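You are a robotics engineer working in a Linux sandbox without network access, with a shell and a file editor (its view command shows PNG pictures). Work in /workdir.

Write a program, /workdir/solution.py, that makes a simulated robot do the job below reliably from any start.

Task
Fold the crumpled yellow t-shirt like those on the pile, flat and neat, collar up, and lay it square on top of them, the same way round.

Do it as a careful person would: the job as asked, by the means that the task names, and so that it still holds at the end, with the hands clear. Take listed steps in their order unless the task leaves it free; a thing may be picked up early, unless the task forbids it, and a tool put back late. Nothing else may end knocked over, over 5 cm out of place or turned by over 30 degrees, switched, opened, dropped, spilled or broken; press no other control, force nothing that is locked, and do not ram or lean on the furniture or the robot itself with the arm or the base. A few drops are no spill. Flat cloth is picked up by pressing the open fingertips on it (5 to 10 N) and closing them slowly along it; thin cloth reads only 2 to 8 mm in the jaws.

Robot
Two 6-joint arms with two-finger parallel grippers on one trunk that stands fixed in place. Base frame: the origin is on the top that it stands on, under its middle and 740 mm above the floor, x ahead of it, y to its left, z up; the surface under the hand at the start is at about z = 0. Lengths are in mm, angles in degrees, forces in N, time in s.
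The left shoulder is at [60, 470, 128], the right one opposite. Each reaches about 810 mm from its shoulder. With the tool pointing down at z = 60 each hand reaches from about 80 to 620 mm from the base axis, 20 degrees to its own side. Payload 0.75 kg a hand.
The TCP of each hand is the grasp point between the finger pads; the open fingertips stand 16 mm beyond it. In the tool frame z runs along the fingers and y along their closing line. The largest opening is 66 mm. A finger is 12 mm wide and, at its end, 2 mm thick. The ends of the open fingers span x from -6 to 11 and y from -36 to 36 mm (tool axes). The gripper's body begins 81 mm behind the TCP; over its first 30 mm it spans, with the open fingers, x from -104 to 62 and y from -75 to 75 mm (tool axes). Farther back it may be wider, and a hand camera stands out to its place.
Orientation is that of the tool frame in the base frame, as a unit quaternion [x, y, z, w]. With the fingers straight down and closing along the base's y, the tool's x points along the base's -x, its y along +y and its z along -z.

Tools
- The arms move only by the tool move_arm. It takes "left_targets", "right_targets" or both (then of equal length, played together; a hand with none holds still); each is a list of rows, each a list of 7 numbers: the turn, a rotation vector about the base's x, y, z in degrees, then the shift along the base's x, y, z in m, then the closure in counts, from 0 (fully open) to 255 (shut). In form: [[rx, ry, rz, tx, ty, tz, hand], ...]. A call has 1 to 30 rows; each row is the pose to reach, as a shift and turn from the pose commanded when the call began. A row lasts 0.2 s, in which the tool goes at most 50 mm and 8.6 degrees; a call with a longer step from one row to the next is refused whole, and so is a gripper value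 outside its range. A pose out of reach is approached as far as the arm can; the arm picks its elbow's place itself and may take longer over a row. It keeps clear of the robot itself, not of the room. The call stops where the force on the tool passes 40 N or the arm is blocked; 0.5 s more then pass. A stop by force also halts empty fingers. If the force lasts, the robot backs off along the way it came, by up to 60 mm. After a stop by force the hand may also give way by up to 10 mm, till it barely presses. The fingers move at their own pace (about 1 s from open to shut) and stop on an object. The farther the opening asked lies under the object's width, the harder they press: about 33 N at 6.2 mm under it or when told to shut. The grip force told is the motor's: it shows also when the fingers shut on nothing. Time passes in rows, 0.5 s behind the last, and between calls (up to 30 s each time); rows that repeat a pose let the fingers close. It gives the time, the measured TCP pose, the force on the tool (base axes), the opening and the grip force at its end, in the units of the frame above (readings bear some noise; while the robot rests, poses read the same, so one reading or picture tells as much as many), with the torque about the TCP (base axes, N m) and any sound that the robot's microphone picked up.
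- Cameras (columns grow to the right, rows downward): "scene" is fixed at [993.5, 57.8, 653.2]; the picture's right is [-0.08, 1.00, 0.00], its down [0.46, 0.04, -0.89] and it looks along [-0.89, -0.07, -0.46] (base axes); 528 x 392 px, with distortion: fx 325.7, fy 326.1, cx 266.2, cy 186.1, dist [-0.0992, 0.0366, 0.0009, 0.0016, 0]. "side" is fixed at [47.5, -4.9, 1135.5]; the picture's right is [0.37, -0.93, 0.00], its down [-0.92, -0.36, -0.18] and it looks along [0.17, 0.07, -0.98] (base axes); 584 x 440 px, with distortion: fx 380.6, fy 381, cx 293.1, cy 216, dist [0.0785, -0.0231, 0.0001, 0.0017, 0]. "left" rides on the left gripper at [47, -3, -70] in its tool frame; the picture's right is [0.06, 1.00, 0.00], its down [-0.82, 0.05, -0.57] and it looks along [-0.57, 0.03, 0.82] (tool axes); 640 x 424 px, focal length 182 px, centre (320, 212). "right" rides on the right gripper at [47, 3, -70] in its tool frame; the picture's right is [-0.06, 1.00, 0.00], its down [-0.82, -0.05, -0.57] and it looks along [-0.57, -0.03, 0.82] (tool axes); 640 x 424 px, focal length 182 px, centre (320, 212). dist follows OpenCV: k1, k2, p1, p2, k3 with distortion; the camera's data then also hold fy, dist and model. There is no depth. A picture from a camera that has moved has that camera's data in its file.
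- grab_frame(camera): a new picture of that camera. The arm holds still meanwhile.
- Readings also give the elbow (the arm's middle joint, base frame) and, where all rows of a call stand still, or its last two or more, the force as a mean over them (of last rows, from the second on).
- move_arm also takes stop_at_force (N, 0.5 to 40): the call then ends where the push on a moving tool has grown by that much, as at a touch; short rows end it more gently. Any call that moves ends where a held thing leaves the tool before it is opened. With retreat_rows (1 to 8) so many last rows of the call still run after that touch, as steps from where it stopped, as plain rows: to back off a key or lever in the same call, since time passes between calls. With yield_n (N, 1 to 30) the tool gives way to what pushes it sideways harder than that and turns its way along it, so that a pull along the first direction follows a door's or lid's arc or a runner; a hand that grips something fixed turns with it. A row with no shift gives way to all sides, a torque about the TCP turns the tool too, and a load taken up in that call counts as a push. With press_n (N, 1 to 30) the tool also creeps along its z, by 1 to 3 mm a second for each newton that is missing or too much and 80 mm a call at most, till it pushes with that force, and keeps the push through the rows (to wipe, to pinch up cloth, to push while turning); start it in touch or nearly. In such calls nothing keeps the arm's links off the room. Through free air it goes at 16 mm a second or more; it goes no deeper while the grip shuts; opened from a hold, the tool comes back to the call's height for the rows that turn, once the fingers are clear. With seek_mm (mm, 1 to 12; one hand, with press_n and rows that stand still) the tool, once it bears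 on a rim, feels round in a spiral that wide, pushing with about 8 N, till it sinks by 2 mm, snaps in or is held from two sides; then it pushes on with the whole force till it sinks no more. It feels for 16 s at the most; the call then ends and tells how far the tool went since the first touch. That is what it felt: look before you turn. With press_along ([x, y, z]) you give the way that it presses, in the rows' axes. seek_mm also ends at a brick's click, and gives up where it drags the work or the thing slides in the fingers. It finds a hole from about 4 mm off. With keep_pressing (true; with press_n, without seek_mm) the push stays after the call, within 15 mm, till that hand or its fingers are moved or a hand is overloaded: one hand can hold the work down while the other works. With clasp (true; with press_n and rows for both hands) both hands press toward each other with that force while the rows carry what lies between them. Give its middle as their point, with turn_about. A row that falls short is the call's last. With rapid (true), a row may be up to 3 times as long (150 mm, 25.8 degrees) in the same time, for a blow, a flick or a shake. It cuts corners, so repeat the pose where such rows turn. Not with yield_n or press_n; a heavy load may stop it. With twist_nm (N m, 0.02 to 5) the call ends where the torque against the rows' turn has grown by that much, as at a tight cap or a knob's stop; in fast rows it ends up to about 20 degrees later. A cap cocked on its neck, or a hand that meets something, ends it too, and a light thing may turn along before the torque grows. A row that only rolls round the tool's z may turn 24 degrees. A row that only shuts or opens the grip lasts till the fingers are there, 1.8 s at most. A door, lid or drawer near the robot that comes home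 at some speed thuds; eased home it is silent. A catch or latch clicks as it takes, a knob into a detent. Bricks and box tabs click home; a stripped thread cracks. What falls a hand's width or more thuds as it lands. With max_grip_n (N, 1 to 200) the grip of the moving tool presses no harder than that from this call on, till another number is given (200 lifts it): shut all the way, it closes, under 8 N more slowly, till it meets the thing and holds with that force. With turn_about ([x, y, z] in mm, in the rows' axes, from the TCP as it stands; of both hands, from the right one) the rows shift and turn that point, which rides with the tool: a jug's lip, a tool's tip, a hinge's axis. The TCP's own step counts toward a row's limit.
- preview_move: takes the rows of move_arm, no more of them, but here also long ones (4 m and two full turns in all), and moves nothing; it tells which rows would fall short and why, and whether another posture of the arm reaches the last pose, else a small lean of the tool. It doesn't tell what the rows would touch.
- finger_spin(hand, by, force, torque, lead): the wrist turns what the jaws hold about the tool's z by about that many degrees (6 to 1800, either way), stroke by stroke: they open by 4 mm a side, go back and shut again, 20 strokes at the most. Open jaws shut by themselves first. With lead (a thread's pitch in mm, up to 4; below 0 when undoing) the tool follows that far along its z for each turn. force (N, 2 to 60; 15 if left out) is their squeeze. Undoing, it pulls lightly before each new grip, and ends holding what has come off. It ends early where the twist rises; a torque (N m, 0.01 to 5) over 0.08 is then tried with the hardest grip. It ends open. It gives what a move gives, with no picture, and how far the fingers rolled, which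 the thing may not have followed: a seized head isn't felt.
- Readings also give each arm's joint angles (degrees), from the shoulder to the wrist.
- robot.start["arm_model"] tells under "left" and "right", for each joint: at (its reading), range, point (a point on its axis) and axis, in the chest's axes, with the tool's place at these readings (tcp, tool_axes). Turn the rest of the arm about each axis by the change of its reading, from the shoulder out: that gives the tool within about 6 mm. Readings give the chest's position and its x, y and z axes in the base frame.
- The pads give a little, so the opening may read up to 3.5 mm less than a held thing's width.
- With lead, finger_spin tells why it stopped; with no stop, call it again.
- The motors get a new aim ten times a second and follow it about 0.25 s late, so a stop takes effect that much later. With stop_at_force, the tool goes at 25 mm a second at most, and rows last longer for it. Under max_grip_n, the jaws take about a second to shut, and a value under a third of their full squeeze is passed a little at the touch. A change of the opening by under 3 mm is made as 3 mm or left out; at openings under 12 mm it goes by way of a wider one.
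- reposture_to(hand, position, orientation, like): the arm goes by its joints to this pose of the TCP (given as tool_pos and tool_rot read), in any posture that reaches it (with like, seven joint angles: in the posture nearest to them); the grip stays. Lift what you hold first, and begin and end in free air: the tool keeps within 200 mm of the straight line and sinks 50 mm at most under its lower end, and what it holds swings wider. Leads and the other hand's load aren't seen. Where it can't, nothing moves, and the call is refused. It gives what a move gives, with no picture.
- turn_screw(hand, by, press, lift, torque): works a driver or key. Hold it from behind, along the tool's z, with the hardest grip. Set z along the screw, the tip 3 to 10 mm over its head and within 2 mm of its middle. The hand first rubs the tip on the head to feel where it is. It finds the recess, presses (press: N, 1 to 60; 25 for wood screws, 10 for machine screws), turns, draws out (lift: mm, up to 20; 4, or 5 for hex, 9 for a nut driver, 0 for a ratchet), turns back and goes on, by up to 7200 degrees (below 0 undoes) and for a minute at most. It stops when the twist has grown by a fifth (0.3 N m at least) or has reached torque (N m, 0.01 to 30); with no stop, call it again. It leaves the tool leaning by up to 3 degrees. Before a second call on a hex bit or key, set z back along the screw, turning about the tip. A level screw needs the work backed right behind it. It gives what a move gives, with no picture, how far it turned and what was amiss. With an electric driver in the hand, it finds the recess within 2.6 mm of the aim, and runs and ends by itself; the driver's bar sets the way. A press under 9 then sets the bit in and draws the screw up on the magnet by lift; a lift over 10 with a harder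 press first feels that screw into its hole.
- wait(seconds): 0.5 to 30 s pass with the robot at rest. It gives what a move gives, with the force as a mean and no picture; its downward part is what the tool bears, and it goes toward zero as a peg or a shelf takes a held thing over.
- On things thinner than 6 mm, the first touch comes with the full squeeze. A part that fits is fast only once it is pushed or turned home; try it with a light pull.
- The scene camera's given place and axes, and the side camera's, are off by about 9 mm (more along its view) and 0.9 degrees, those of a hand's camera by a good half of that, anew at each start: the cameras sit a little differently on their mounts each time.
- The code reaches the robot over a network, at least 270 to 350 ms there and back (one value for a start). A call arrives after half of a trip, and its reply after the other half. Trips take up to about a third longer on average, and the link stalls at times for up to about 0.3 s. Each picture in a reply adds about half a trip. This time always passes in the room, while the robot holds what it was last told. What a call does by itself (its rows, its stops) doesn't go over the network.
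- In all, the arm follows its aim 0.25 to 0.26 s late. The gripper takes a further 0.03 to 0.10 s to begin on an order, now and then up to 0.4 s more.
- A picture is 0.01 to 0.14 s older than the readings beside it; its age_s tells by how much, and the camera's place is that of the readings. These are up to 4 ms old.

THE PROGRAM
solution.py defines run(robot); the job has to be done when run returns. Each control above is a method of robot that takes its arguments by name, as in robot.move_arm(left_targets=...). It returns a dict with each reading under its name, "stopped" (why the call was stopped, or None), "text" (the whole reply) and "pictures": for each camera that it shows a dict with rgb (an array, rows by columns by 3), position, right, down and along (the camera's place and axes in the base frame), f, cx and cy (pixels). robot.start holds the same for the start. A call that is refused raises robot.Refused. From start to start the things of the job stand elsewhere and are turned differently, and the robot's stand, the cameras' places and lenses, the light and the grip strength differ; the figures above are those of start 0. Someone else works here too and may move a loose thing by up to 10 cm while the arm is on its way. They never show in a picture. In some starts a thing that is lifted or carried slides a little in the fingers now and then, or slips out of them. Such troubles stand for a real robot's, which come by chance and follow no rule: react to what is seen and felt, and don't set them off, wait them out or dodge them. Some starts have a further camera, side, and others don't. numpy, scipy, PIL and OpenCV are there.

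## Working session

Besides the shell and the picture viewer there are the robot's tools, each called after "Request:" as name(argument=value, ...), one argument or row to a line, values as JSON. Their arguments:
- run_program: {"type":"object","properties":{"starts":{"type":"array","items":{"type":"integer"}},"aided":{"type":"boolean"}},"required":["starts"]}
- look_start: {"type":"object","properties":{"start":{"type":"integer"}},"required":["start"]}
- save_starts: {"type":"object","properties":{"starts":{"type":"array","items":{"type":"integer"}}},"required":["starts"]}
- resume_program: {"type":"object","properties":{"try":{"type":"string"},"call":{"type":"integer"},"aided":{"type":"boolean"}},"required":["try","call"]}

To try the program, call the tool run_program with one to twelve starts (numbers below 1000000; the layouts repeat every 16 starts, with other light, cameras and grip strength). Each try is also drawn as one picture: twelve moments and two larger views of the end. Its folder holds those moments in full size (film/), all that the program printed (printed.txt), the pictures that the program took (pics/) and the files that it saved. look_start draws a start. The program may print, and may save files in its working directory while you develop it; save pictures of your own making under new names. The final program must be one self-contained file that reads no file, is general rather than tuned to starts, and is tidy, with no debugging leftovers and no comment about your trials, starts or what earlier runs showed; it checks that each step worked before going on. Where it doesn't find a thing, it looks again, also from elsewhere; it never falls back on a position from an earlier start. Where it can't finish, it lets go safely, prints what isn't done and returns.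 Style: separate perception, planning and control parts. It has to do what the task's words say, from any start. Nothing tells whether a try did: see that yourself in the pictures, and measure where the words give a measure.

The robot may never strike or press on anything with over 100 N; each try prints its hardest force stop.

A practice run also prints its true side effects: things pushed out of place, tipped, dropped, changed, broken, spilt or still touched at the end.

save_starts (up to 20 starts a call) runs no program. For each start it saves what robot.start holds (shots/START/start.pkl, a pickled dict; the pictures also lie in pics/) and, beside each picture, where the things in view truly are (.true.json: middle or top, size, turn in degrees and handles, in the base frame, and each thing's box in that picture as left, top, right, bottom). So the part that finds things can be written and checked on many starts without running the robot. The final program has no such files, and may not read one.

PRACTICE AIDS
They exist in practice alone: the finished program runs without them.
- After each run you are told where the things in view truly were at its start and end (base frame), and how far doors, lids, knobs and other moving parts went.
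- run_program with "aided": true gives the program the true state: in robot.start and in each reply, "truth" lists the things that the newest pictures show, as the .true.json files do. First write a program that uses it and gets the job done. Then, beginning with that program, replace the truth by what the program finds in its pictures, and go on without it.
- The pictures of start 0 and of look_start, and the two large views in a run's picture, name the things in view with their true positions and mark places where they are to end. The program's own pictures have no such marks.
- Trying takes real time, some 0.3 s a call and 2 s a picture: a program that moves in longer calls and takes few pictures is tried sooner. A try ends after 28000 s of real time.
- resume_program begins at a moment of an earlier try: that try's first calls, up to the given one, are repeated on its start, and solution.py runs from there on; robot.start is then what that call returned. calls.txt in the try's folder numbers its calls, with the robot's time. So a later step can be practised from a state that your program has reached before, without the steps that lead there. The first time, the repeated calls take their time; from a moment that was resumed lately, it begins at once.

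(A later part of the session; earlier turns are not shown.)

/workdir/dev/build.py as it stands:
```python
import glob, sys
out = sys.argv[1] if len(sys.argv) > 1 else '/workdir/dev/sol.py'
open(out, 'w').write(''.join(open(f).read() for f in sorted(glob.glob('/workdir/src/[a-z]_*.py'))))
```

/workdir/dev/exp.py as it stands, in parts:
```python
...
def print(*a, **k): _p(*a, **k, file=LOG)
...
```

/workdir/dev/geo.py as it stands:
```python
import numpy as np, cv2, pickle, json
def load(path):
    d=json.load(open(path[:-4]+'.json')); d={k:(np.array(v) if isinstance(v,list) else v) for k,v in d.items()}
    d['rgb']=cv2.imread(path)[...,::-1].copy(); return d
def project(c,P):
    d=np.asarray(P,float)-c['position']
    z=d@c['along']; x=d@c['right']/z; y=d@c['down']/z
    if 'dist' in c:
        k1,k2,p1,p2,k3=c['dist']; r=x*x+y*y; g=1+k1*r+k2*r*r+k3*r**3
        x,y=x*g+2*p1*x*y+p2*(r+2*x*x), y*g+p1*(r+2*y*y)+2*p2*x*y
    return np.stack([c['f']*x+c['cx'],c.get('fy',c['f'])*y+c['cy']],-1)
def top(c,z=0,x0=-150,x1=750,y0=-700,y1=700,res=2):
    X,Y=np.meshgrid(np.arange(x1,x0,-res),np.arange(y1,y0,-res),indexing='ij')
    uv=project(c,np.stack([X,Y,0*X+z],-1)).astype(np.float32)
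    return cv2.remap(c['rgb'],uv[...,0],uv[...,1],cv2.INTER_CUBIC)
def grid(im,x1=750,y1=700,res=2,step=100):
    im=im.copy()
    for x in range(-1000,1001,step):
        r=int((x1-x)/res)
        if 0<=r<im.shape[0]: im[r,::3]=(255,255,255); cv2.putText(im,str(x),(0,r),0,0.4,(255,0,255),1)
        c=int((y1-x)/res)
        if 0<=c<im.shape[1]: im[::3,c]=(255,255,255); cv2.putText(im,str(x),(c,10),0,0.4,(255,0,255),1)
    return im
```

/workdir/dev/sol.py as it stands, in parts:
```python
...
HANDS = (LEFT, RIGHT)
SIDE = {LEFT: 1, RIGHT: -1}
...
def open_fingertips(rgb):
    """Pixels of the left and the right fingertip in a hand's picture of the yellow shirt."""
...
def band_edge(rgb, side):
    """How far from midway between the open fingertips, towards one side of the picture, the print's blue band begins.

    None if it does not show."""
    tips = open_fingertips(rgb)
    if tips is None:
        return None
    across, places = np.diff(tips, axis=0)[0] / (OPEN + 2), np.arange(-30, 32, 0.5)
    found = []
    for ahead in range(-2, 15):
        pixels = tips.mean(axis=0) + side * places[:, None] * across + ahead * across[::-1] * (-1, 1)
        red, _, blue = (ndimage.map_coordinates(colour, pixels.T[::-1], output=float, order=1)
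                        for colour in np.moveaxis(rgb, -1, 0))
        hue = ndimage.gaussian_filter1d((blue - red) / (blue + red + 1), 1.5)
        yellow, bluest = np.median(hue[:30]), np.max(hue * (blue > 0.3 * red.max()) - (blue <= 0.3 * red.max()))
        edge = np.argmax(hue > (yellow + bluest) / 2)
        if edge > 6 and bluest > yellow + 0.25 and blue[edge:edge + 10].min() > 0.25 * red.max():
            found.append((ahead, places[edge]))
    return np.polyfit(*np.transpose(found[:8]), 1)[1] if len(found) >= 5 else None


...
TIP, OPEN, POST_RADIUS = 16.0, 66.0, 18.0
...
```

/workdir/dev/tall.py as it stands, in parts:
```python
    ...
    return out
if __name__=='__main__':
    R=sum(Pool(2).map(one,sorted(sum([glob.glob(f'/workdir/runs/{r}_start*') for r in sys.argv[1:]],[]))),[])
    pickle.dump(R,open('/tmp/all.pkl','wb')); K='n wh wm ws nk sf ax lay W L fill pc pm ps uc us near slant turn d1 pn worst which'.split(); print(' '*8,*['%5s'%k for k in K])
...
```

```bash
cd /workdir; ls; ls runs 2>/dev/null | tail -20; ls dev | head -150 | tr '\n' ' '; cat dev/looks.py; cat dev/ed.py
```

```text
dev
mock
pics
runs
shots
solution.py
src
start0
view
027_start106
027_start107
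027_start108
027_start109
027_start111
027_start20
027_start21
027_start22
028_start101
028_start102
028_start103
028_start105
028_start106
028_start108
028_start110
028_start111
028_start17
028_start236
028_start243
028_start262
__pycache__ build.py cloth.py col.py ctl.py data.py ed.py exp.py exp1.py exp2.py exp3.py exp4.py exp5.py exp6.py film.py flare.py flare2.py geo.py hang.py hc.py jit.py lib.py looks.py m1.py mock.py mont.py oct.py old prof.py prof2.py sc.py seq.py seq2.py sheet.py sides.py sol.py spy.py stages.py story.py tab.py tab17.py tall.py tband.py tcal.py tcams.py tchange.py tcover.py tedge.py tf2.py tfeas.py tflat.py tfold.py thand.py thold.py tline.py tmask.py tneck.py tnew.py topen.py tpack.py tpack2.py tpack3.py tpack4.py tpile.py tpile4.py treg.py tshape.py tside.py tskew.py tstereo.py tstrip3.py twall.py twidth.py v13.py v14.py v15.py v16.py v17.py v19.py v20.py v21.py v22.py v23.py v24.py vm.py wrap.py zoom.py zoom2.py import sys, glob, json; sys.path.insert(0,'/workdir/dev')
import geo, numpy as np, cv2
from sol import *
num=lambda f:int(f.split('/')[-1].split('_')[0])
def pairs(d):
    S=sorted(glob.glob(d+'/pics/*_side.png'),key=num)[1:]; H=[h for h in sorted(glob.glob(d+'/pics/*_right.png'),key=num)[1:] if json.load(open(h[:-3]+'json'))['position'][2]>300]
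    p0=Photo(geo.load(S[0])); p0.calibrate()
    for h in H:
        o=Photo(geo.load([s for s in S if num(s)<num(h)][-1])); o.correction=p0.correction
        yield num(h),o,Photo(geo.load(h))
def paint(v):
    im=np.zeros(v.rgb.shape,np.uint8)+40
    for m,c in ((v.wood,(128,128,128)),(v.dark,(0,0,0)),(v.yellow,(255,255,0)),(v.red,(255,0,0)),(v.green,(0,160,0)),(v.blue,(0,80,255))): im[m]=c
    return im
def sub(f,a,b):
    f='/workdir/'+f; s=open(f).read(); assert s.count(a)==1,(f,a,s.count(a)); open(f,'w').write(s.replace(a,b))
```

```bash
cd /workdir; mkdir -p view; rm -f view/*.png; cat > dev/ttips.py <<'EOF'
import sys, glob, json; sys.path.insert(0,'/workdir/dev')
import geo, numpy as np, cv2
from sol import *
num=lambda f:int(f.split('/')[-1].split('_')[0])
def pics(runs):
    out=[]
    for r in runs:
        for d in sorted(glob.glob(f'/workdir/runs/{r}_start*')):
            for hand in HANDS:
                L=[]
                for f in sorted(glob.glob(f'{d}/pics/*_{hand}.png'),key=num)[1:]:
                    j=json.load(open(f[:-3]+'json'))
                    if j['position'][2]<200: L.append(f)
                out.append((d,hand,L))
    return out
if __name__=='__main__':
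    P=pics(sys.argv[2:])
    tiles=[]
    for d,hand,L in P:
        for f in L[:2]:
            rgb=cv2.imread(f)[...,::-1].copy()
            t=open_fingertips(rgb)
            im=cv2.resize(rgb[120:260,190:450],None,fx=1,fy=1)
            if t is not None:
                for p in t: cv2.circle(im,(int(p[0]-190),int(p[1]-120)),2,(255,0,255),-1)
            cv2.putText(im,d.split('/')[-1].replace('_start',':')+hand[0]+str(num(f)),(2,12),0,0.4,(255,255,255),1)
            tiles.append(im)
    print(len(tiles))
    cols=6
    while len(tiles)%cols: tiles.append(np.zeros_like(tiles[0]))
    cv2.imwrite(sys.argv[1],np.vstack([np.hstack(tiles[i:i+cols]) for i in range(0,len(tiles),cols)])[...,::-1])
EOF
python3 dev/build.py; python3 dev/ttips.py view/a.png 028
```

```text
48
```

View /workdir/view/a.png

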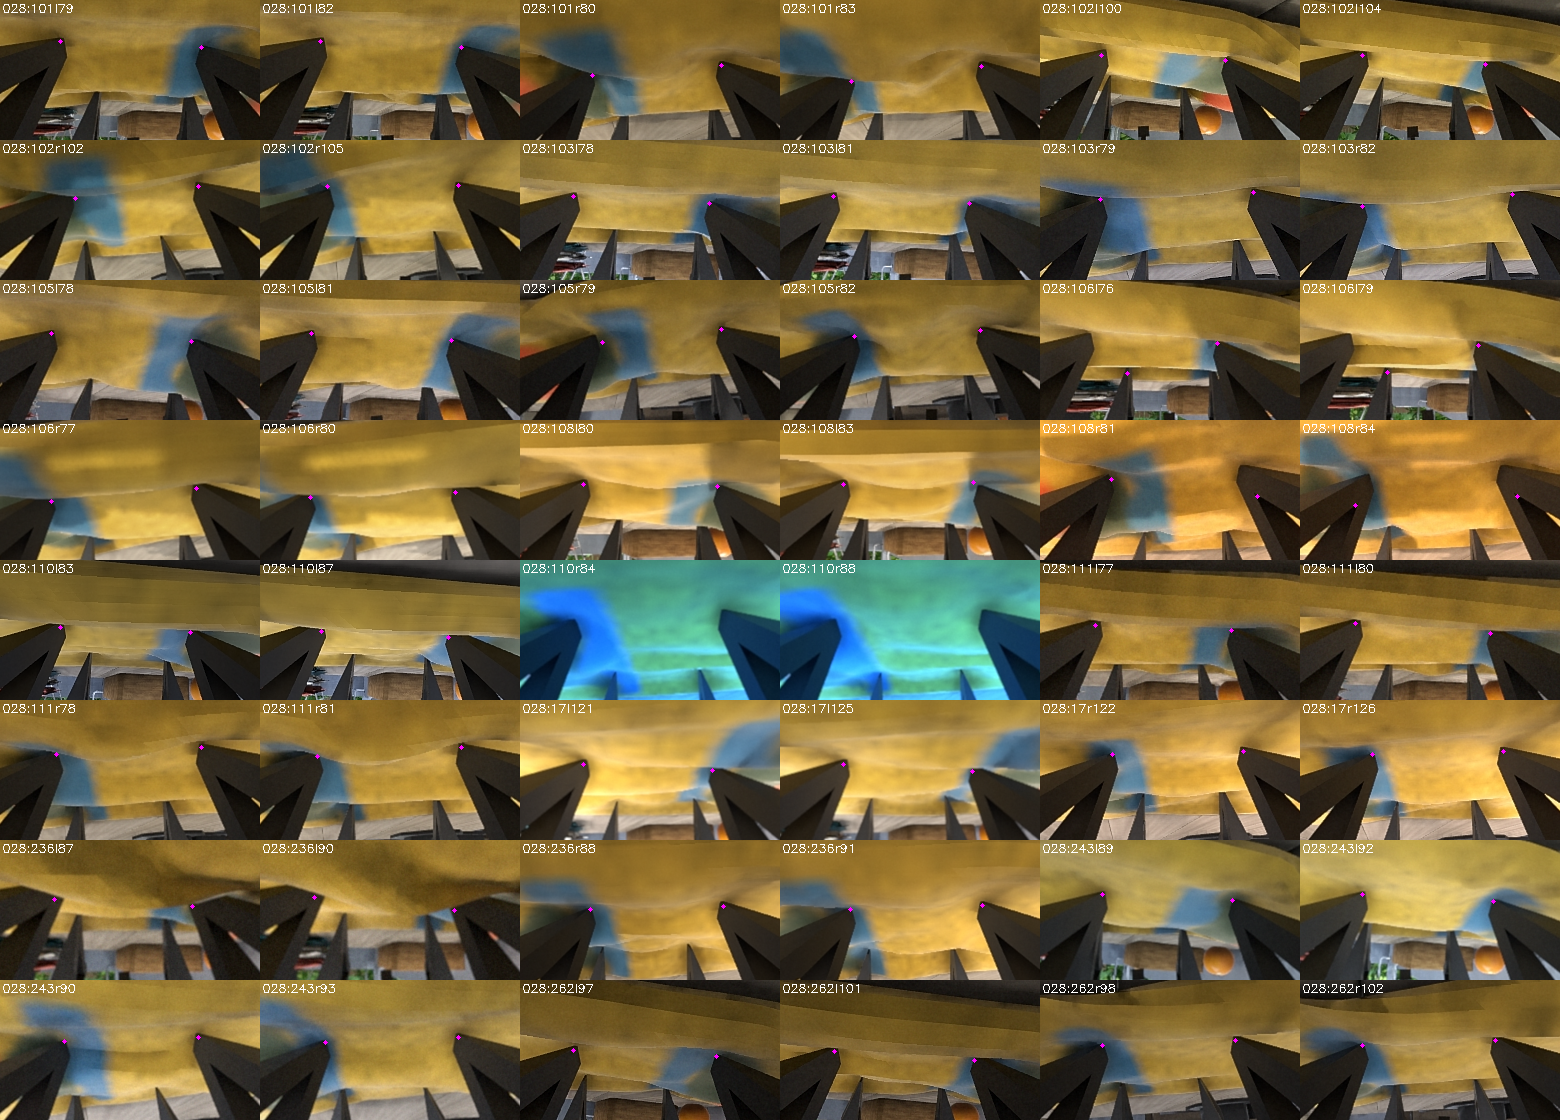

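```bash
cd /workdir; rm -f view/*.png; ls shots | tr '\n' ' '; cat > dev/ttips2.py <<'EOF'
import sys, glob, json; sys.path.insert(0,'/workdir/dev')
import geo, numpy as np, cv2
tiles=[]
for d in sorted(glob.glob('/workdir/runs/028_start*'))+sorted(glob.glob('/workdir/runs/022_start*')):
    for hand in ('left','right'):
        f=f'{d}/pics/000_{hand}.png'
        rgb=cv2.imread(f)[...,::-1].copy()
        im=rgb[120:260,190:450].copy()
        cv2.putText(im,d.split('/')[-1].replace('_start',':')+hand[0],(2,12),0,0.4,(255,0,255),1)
        tiles.append(im)
cols=6
while len(tiles)%cols: tiles.append(np.zeros_like(tiles[0]))
cv2.imwrite('view/a.png',np.vstack([np.hstack(tiles[i:i+cols]) for i in range(0,len(tiles),cols)])[...,::-1])
EOF
python3 dev/ttips2.py
```

```text
0 1 10 100 1000 100009 101 102 103 104 105 106 107 108 109 11 110 110010 111 12 120011 12345 13 130012 14 140013 15 150014 16 160015 17 18 19 2 20 200 2001 201 202 203 204 205 206 207 208 209 21 210 211 212 213 214 215 216 217 218 219 22 220 221 222 223 224 225 226 227 228 229 23 230 231 232 233 234 235 236 237 238 239 24 240 241 242 243 244 245 246 247 248 249 25 250 251 252 253 254 255 256 257 258 259 26 260 261 262 263 264 265 266 267 27 28 29 3 30 3002 31 32 33 34 35 4 4003 5 50004 6 60005 7 70006 777 8 80007 888 9 900008 999 
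```

View /workdir/view/a.png

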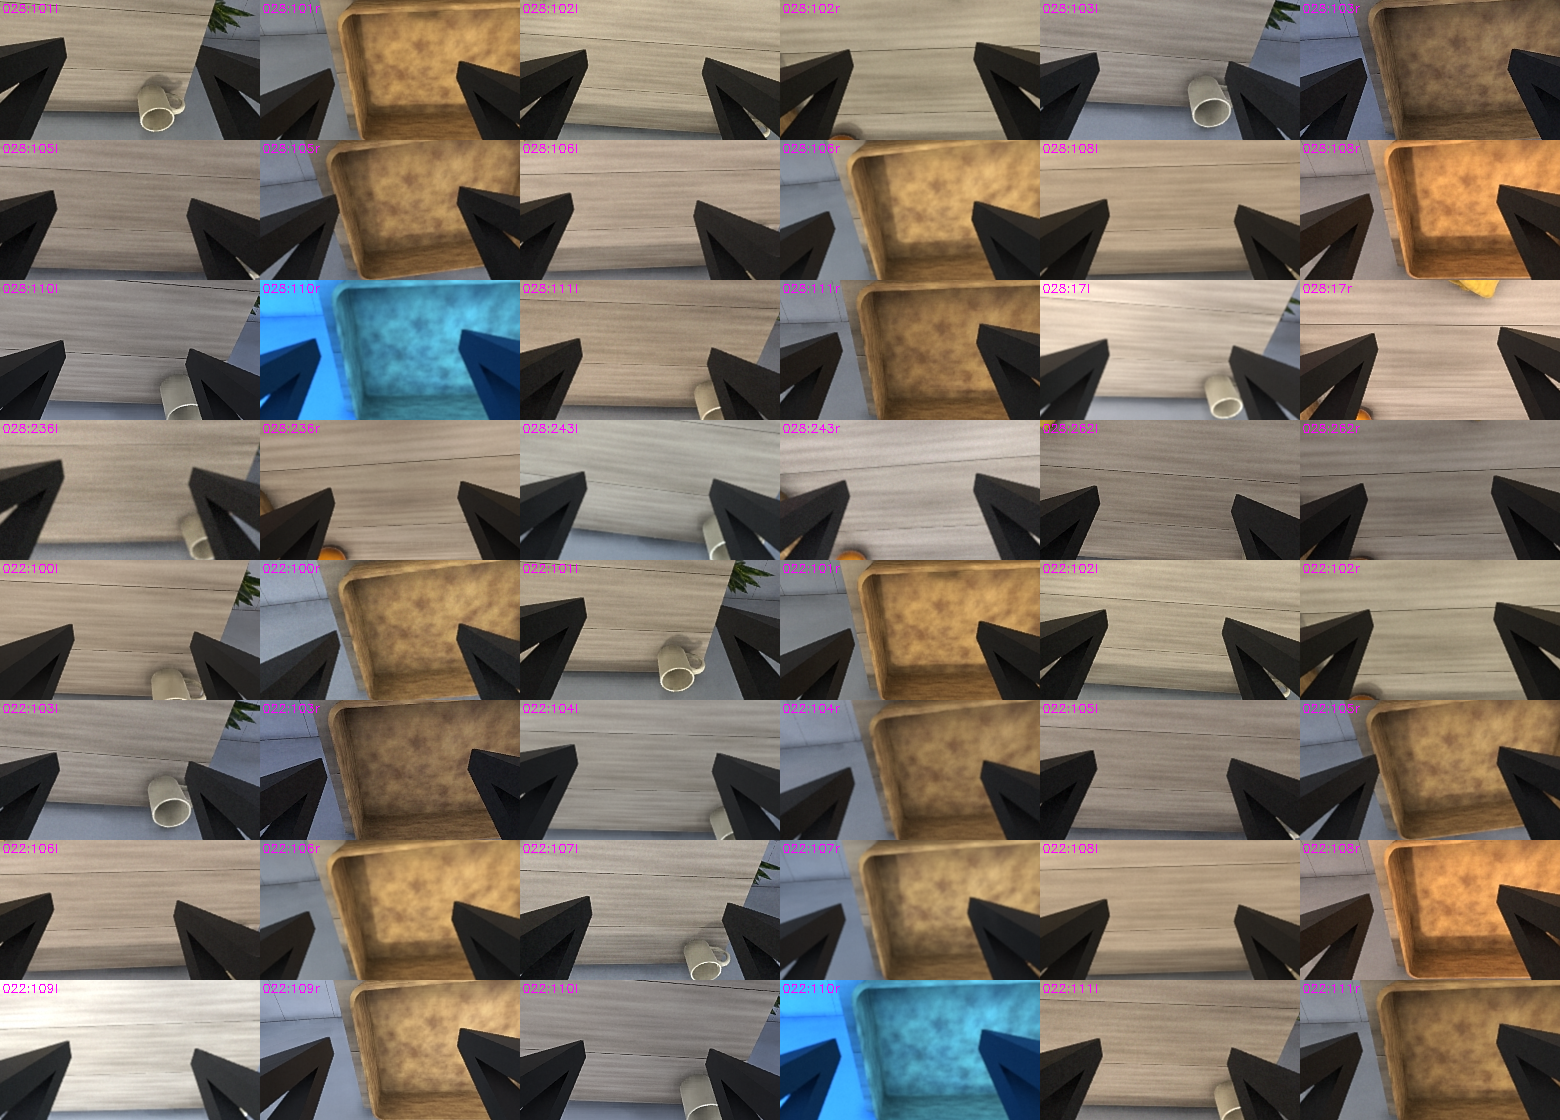

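```bash
cd /workdir; rm -f view/*.png; cat > dev/ttips3.py <<'EOF'
import sys, glob, json, time; sys.path.insert(0,'/workdir/dev')
import numpy as np, cv2
from scipy import ndimage
def open_fingertips(rgb):
    """Pixels of the left and the right fingertip in a hand's picture: the apexes of two dark wedges."""
    shade = np.log(cv2.GaussianBlur(rgb.sum(axis=2, dtype=np.float32), (0, 0), 1) + 20)
    tips = []
    for side in (-1, 1):
        wedge = np.zeros((101, 101), np.uint8)
        cv2.fillPoly(wedge, [np.array([(0, 0), (36, 13), (36, 50), (11, 50), (-1, 17)]) * (side, 1) + 50], 1)
        rim = ndimage.distance_transform_edt(1 - wedge) - ndimage.distance_transform_edt(wedge)
        rim = rim * np.exp(-(rim / 2.5) ** 2) * (np.hypot(*np.ogrid[-50:51, -50:51]) < 34)
        rim = np.where(rim > 0, rim / rim[rim > 0].sum(), -rim / rim[rim < 0].sum())
        top, left = 140, rgb.shape[1] // 2 + 68 * side - 30
        fit = cv2.filter2D(shade, -1, rim)[top:top + 70, left:left + 60]
        tips.append(np.unravel_index(np.argmax(fit), fit.shape)[::-1] + np.array([left, top]))
    return np.array(tips, float)
if __name__=='__main__':
    tiles=[];T=[]
    fs=sorted(glob.glob('/workdir/shots/*/pics/000_left.png'))+sorted(glob.glob('/workdir/shots/*/pics/000_right.png'))
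    print(len(fs))
    for f in fs:
        rgb=cv2.imread(f)[...,::-1].copy()
        t=open_fingertips(rgb); T.append(t)
        im=np.hstack([rgb[int(p[1])-16:int(p[1])+24,int(p[0])-20:int(p[0])+20] for p in t]).copy()
        im[16,20]=im[16,60]=(255,0,255)
        im[15:18,20]=im[15:18,60]=(255,0,255); im[16,19:22]=im[16,59:62]=(255,0,255)
        tiles.append(cv2.copyMakeBorder(im,1,1,1,1,0,value=(255,255,255)))
    T=np.array(T); print(T.min(0),T.max(0)); d=np.linalg.norm(T[:,1]-T[:,0],axis=1); print(d.min(),d.max(),d.std())
    cols=14
    while len(tiles)%cols: tiles.append(np.zeros_like(tiles[0]))
    cv2.imwrite('view/a.png',cv2.resize(np.vstack([np.hstack(tiles[i:i+cols]) for i in range(0,len(tiles),cols)])[...,::-1],None,fx=1.4,fy=1.4))
EOF
python3 dev/ttips3.py
```

```text
272
[[232. 157.]
 [365. 156.]] [[278. 199.]
 [400. 199.]]
113.21660655575224 154.20765220960988 7.518737902845283
```

View /workdir/view/a.png

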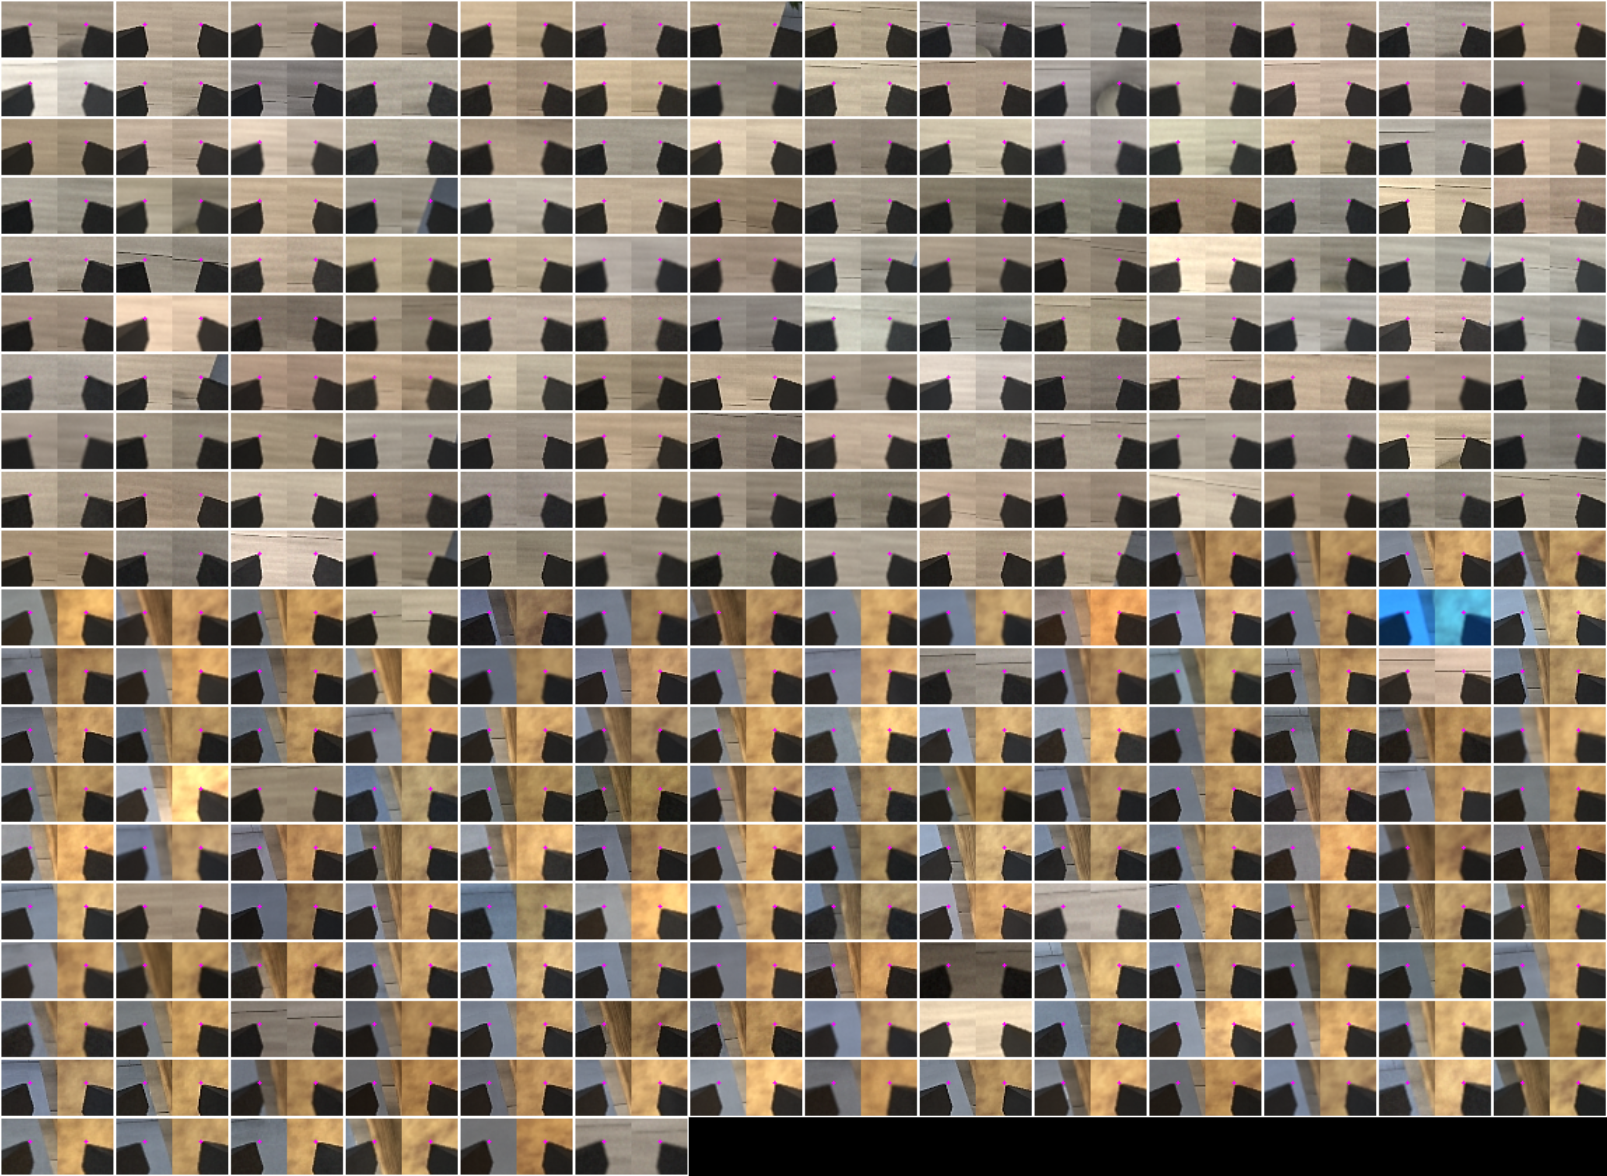

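```bash
cd /workdir; rm -f view/*.png; cp dev/sol.py dev/old/sol24.py; python3 - <<'EOF'
import sys; sys.path.insert(0,'dev')
from ed import sub
s=open('src/c_shape.py').read()
a=s.index('def open_fingertips'); b=s.index('    across, places = np.diff(tips')
s=s[:a]+'''def open_fingertips(rgb):
    """Pixels of the left and the right fingertip in a hand's picture: the apexes of two dark wedges."""
    shade = np.log(cv2.GaussianBlur(rgb.sum(axis=2, dtype=np.float32), (0, 0), 1) + 20)
    tips = []
    for side in (-1, 1):
        wedge = np.zeros((101, 101), np.uint8)
        cv2.fillPoly(wedge, [np.array([(0, 0), (36, 13), (36, 50), (11, 50), (-1, 17)]) * (side, 1) + 50], 1)
        rim = ndimage.distance_transform_edt(1 - wedge) - ndimage.distance_transform_edt(wedge)
        rim *= np.exp(-(rim / 2.5) ** 2) * (np.hypot(*np.ogrid[-50:51, -50:51]) < 34)
        rim /= np.where(rim > 0, rim[rim > 0].sum(), -rim[rim < 0].sum())
        top, left = 140, rgb.shape[1] // 2 + 65 * side - 35
        fit = cv2.filter2D(shade, -1, rim)[top:top + 70, left:left + 70]
        tips.append(np.add(np.unravel_index(np.argmax(fit), fit.shape)[::-1], (left, top)))
    return np.array(tips)


def band_edge(rgb, tips, side):
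    """How far from midway between the open fingertips, towards one side of the picture, the print's blue band begins.

    None if it does not show."""
'''+s[b:]
s=s.replace("np.diff(tips, axis=0)[0] / (OPEN + 2)","np.diff(tips, axis=0)[0] / OPEN").replace("for ahead in range(-2, 15):","for ahead in range(0, 17):").replace("found.append((ahead, places[edge]))","found.append((ahead - 2, places[edge]))")
open('src/c_shape.py','w').write(s)
EOF
python3 dev/build.py; cat > dev/ttips4.py <<'EOF'
import sys, glob, json; sys.path.insert(0,'/workdir/dev'); sys.path.insert(0,'/workdir/dev/old')
import numpy as np, cv2, sol, sol24
from ttips import pics, num
R=[]
for d,hand,L in pics(['020','021','022','028']):
    t0=sol.open_fingertips(cv2.imread(f'{d}/pics/000_{hand}.png')[...,::-1])
    for f in L:
        rgb=cv2.imread(f)[...,::-1].copy()
        t1=sol.open_fingertips(rgb); to=sol24.open_fingertips(rgb)
        s=sol.SIDE[hand]
        e=[sol24.band_edge(rgb,s), sol.band_edge(rgb,t0,s), sol.band_edge(rgb,t1,s)]
        e=[np.nan if x is None else x for x in e]
        R.append([s,*e,*(t1-t0).ravel(),*((to-t0).ravel() if to is not None else [np.nan]*4)])
        if not abs(e[0]-e[1])<2.5: print(d[-14:],hand,num(f),np.round(e,1),(t1-t0).ravel())
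R=np.array(R); print(len(R))
for s in (1,-1):
    r=R[R[:,0]==s]; print(s,np.nanmedian(r[:,2]-r[:,1]),np.nanmedian(r[:,3]-r[:,1]),np.nanmedian(r[:,4:],0),np.isnan(r[:,1:4]).sum(0))
EOF
python3 dev/ttips4.py
```

```text
ns/020_start16 left 63 [16.5 20.4 16. ] [-24   7  12   5]
ns/020_start21 right 77 [25.9 28.7 28. ] [ 0  1 12  3]
ns/020_start25 left 62 [21.7 26.2 22.9] [-20   2  -1   7]
ns/020_start25 left 65 [25.  32.1 27.4] [-25   3  -1   9]
ns/020_start26 left 65 [25.7 28.3 26.6] [-12   1   3  11]
ns/020_start29 left 77 [17.6 23.2 11.1] [-14  34  -1   7]
ns/020_start29 left 81 [22.3 25.6 16. ] [-13  33   0  10]
ns/021_start23 right 63 [15.4 18.1 18.5] [1 0 0 0]
ns/021_start23 right 67 [22.2 28.  28.3] [1 0 0 0]
ns/021_start25 left 62 [15.9 19.6 20.8] [-21   2  -3  -2]
s/022_start100 right 64 [13.9 20.4 18.3] [ 1  3 -1  0]
s/022_start101 right 203 [23.6 33.6 21.2] [-2 11  6 16]
s/022_start104 left 118 [7.9 1.7 5.6] [ 2 -3 12  3]
s/022_start108 left 150 [14.5 -4.2 19.2] [-26   7   2  10]
s/022_start108 left 153 [  8.3 -23.2  25.6] [-12   3   2   9]
s/022_start108 left 156 [12.8  nan  nan] [ 1 -1  0  0]
s/022_start108 left 159 [nan nan nan] [ 1 -1  0  0]
s/022_start108 left 251 [11.7 21.7 19.7] [-34   9  -1   0]
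s/022_start108 left 369 [14.7 19.9 18.8] [-21   5   0   0]
s/022_start108 right 63 [30.  15.3  9.9] [-10  35  13  32]
s/022_start108 right 151 [24.5 20.5 20.9] [ 1  0 -1 -2]
s/022_start108 right 154 [29.5 23.2 23.3] [ 1  0 -1 -2]
s/022_start108 right 157 [29.8 24.  24.1] [ 0  0 -1 -2]
s/022_start108 right 160 [28.2 22.7 22.7] [ 0  0 -1 -2]
s/022_start108 right 252 [27.9 22.   9.9] [-9 33 13 32]
s/022_start108 right 370 [28.9 16.2 12.2] [-9 33 13 32]
s/022_start108 right 373 [27.6 16.8 11.5] [-9 33 -1 -3]
s/022_start108 right 460 [27.9 10.4  4.9] [-9 33 -1 -3]
s/022_start108 right 463 [29.  16.8  8.5] [-10  35  -1  -3]
s/022_start110 left 289 [30.9  nan  nan] [ 0 -1  0  0]
s/022_start110 right 89 [ nan 15.1 15. ] [ 1  4  0 -2]
s/022_start110 right 92 [ nan 27.1 26.1] [ 0  5  0 -2]
s/022_start110 right 202 [nan 8.8 4.7] [-10  31  -1  -2]
s/022_start110 right 205 [ nan 22.4 23.1] [ 1 -1  0 -2]
s/022_start110 right 287 [ nan 22.8 23.5] [ 1 -2  0 -2]
s/022_start110 right 290 [ nan 29.8 30. ] [ 0  2  0 -2]
s/022_start110 right 422 [ nan 11.7 12.3] [ 2 -2 -1 -1]
s/022_start110 right 425 [ nan 22.  22.8] [ 1 -2 -1 -2]
s/022_start111 left 61 [11.7 16.7 17.1] [-26   6   0   1]
s/022_start111 right 252 [15.  19.3  6.8] [-11  35   0  -3]
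s/028_start101 right 83 [25.6 31.4 29.3] [-1  6 -1 -1]
s/028_start106 left 76 [19.9 25.5 25.7] [ 1 -2  0  0]
s/028_start106 left 79 [ nan 53.1  nan] [39 37  0  0]
s/028_start106 right 80 [17.1 29.6 29.5] [ 1  1 21  5]
s/028_start108 right 81 [9.2 6.7 8.4] [ 2 -1 14 33]
s/028_start108 right 84 [23.2 29.2  nan] [ 0  0 13 32]
s/028_start110 right 84 [ nan 17.6 18. ] [ 1  1 -1 -2]
s/028_start110 right 88 [ nan 26.7 26.7] [ 0  1 -1 -2]
s/028_start236 left 87 [20.9 35.2 17.7] [-4 13 38  9]
s/028_start236 left 90 [26.9  nan 27.5] [-3 10  4 17]
s/028_start236 left 103 [nan nan nan] [ -4 -14   6  22]
s/028_start236 right 104 [nan nan nan] [ 27  19 -40  16]
252
1 0.392857142857137 0.5982142857142829 [ 0.         -1.          0.          0.         -2.83333333  6.54166667
  2.          4.875     ] [3 5 6]
-1 0.05357142857142527 0.18154761904760974 [ 1.          0.         -1.         -1.         -1.58333333  2.875
  2.95833333  6.16666667] [11  1  2]
```

```bash
cd /workdir; rm -f view/*.png; cat > dev/ttips5.py <<'EOF'
import sys, glob, json; sys.path.insert(0,'/workdir/dev'); sys.path.insert(0,'/workdir/dev/old')
import numpy as np, cv2, sol, sol24
from ttips import pics, num
tiles=[]
for d,hand,L in pics(['020','021','022','028']):
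    t0=sol.open_fingertips(cv2.imread(f'{d}/pics/000_{hand}.png')[...,::-1])
    for f in L:
        rgb=cv2.imread(f)[...,::-1].copy(); s=sol.SIDE[hand]
        e=[sol24.band_edge(rgb,s), sol.band_edge(rgb,t0,s)]
        e=[np.nan if x is None else x for x in e]
        if not abs(e[0]-e[1])<3.5 and not (('108' in d or '110' in d) and hand=='right' and num(f)>100):
            im=cv2.resize(rgb[130:250,220:420],None,fx=1.5,fy=1.5)
            P=lambda p:(int((p[0]-220)*1.5),int((p[1]-130)*1.5))
            for p in t0: cv2.circle(im,P(p),2,(255,0,255),-1)
            ac=(t0[1]-t0[0])/66
            for x,c in zip(e,((255,0,0),(0,255,0))):
                if x==x: cv2.circle(im,P(t0.mean(0)+s*x*ac+2*ac[::-1]*(-1,1)),3,c,-1)
            cv2.putText(im,d.split('/')[-1].replace('_start',':')+hand[0]+str(num(f))+' %.0f %.0f'%tuple(e),(2,12),0,0.45,(255,255,255),1)
            tiles.append(im)
cols=5
while len(tiles)%cols: tiles.append(np.zeros_like(tiles[0]))
cv2.imwrite('view/a.png',np.vstack([np.hstack(tiles[i:i+cols]) for i in range(0,len(tiles),cols)])[...,::-1])
EOF
python3 dev/ttips5.py
```

```text
(no output)
```

View /workdir/view/a.png

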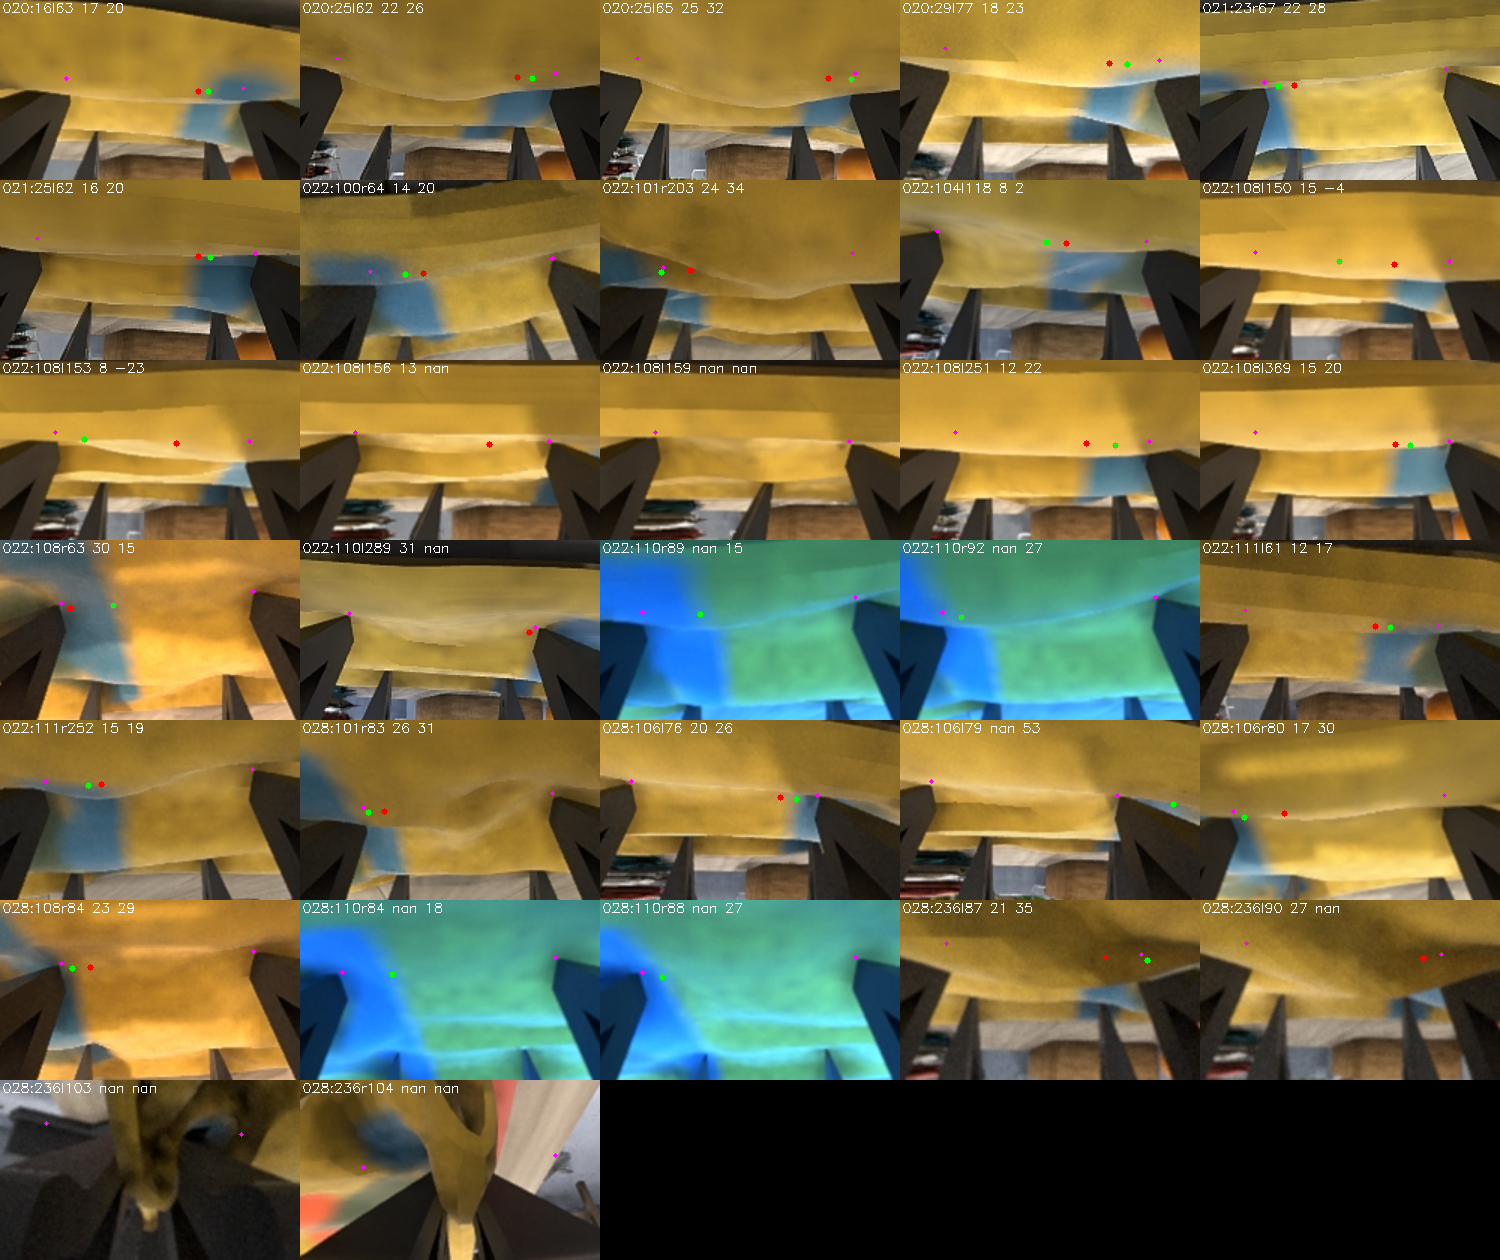

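```bash
cd /workdir; cat > dev/ttips6.py <<'EOF'
import sys, glob, json; sys.path.insert(0,'/workdir/dev'); sys.path.insert(0,'/workdir/dev/old')
import numpy as np, cv2, sol
from scipy import ndimage
from ttips import pics, num
def rows(rgb,tips,side):
    across, places = np.diff(tips, axis=0)[0] / 66, np.arange(-30, 32, 0.5)
    found = []
    for ahead in range(0, 19):
        pixels = tips.mean(axis=0) + side * places[:, None] * across + ahead * across[::-1] * (-1, 1)
        red, _, blue = (ndimage.map_coordinates(colour, pixels.T[::-1], output=float, order=1) for colour in np.moveaxis(rgb, -1, 0))
        hue = ndimage.gaussian_filter1d((blue - red) / (blue + red + 1), 1.5)
        yellow, bluest = np.median(hue[:30]), np.max(hue * (blue > 0.3 * red.max()) - (blue <= 0.3 * red.max()))
        edge = np.argmax(hue > (yellow + bluest) / 2)
        if edge > 6 and bluest > yellow + 0.25 and blue[edge:edge + 10].min() > 0.25 * red.max():
            found.append((ahead, places[edge]))
    return np.array(found).reshape(-1,2)
R={1:[],-1:[]}
for d,hand,L in pics(['020','021','022','028']):
    t0=sol.open_fingertips(cv2.imread(f'{d}/pics/000_{hand}.png')[...,::-1])
    for f in L:
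        rgb=cv2.imread(f)[...,::-1].copy(); s=sol.SIDE[hand]
        F=rows(rgb,t0,s); p=np.full(19,np.nan)
        for a,x in F: p[int(a)]=x
        R[s].append(p)
np.set_printoptions(precision=2,linewidth=200,suppress=True)
for s in R:
    P=np.array(R[s]); print(s,len(P),'seen',(~np.isnan(P)).mean(0))
    for lo,hi in ((0,18),(18,24),(24,40)):
        g=P[(P[:,5]>lo)&(P[:,5]<=hi)]
        print(lo,len(g),np.nanmedian(g[:,5]),np.nanmedian(g-g[:,5:6],0)); print('   sd',np.nanstd(g-g[:,5:6],0))
EOF
python3 dev/ttips6.py
```

```text
1 126 seen [0.5  0.57 0.71 0.75 0.83 0.9  0.9  0.94 0.95 0.95 0.95 0.96 0.98 0.96 0.95 0.95 0.9  0.82 0.81]
0 36 12.25 [ 1.5   1.5   1.    1.    0.    0.   -0.5  -0.5  -0.5  -0.75 -0.75 -1.   -1.5  -1.25 -1.25 -1.5  -1.75 -2.   -3.  ]
   sd [2.51 2.13 2.09 1.26 0.72 0.   0.54 0.86 0.99 1.1  1.18 1.13 1.14 1.21 1.31 1.53 2.02 2.26 2.55]
18 16 22.0 [ 2.    1.25  0.75  1.    0.5   0.   -0.5  -1.   -1.25 -1.5  -1.75 -1.75 -2.   -2.   -2.25 -3.   -4.   -3.25 -7.  ]
   sd [1.37 1.27 1.35 0.72 0.58 0.   0.79 1.87 2.34 2.61 2.79 2.88 2.92 3.16 3.25 3.56 3.71 4.95 4.93]
24 57 27.0 [ 1.5   1.5   1.    1.    0.5   0.   -0.5  -0.5  -0.5  -1.   -1.   -1.5  -1.5  -2.   -2.   -2.25 -3.   -3.5  -4.5 ]
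   sd [1.01 1.01 0.84 0.64 0.43 0.   0.53 1.12 1.41 1.54 1.68 1.77 2.01 1.97 2.16 2.55 2.73 4.96 4.68]
-1 126 seen [0.81 0.83 0.88 0.94 0.95 0.97 0.98 0.98 0.98 0.99 0.99 0.99 0.99 0.99 0.99 0.99 0.99 0.99 0.99]
0 50 11.5 [ 1.5  1.5  1.   0.5  0.5  0.   0.  -0.5 -0.5 -1.  -1.  -1.5 -1.5 -1.5 -2.  -2.  -2.5 -2.5 -2.5]
   sd [3.09 2.59 1.91 1.36 0.47 0.   0.44 0.79 0.98 1.   1.   1.09 1.1  1.22 1.21 1.28 1.38 1.37 1.43]
18 20 21.0 [ 2.    1.5   1.5   1.    0.5   0.   -0.5  -0.5  -1.   -1.5  -1.5  -2.   -2.   -2.75 -3.   -3.5  -3.75 -4.25 -4.5 ]
   sd [2.09 1.8  1.55 1.07 0.49 0.   0.36 0.6  1.03 1.59 1.98 2.05 2.03 2.06 2.08 2.09 2.13 2.07 1.92]
24 51 27.0 [ 1.5  1.   1.   0.5  0.5  0.  -0.5 -1.  -1.  -1.5 -1.5 -2.  -2.  -2.5 -3.  -3.  -3.5 -3.5 -4.5]
   sd [1.18 0.97 0.9  0.78 0.58 0.   0.63 1.12 1.64 1.81 1.82 1.82 1.85 1.92 1.97 2.01 2.09 2.03 2.1 ]
```

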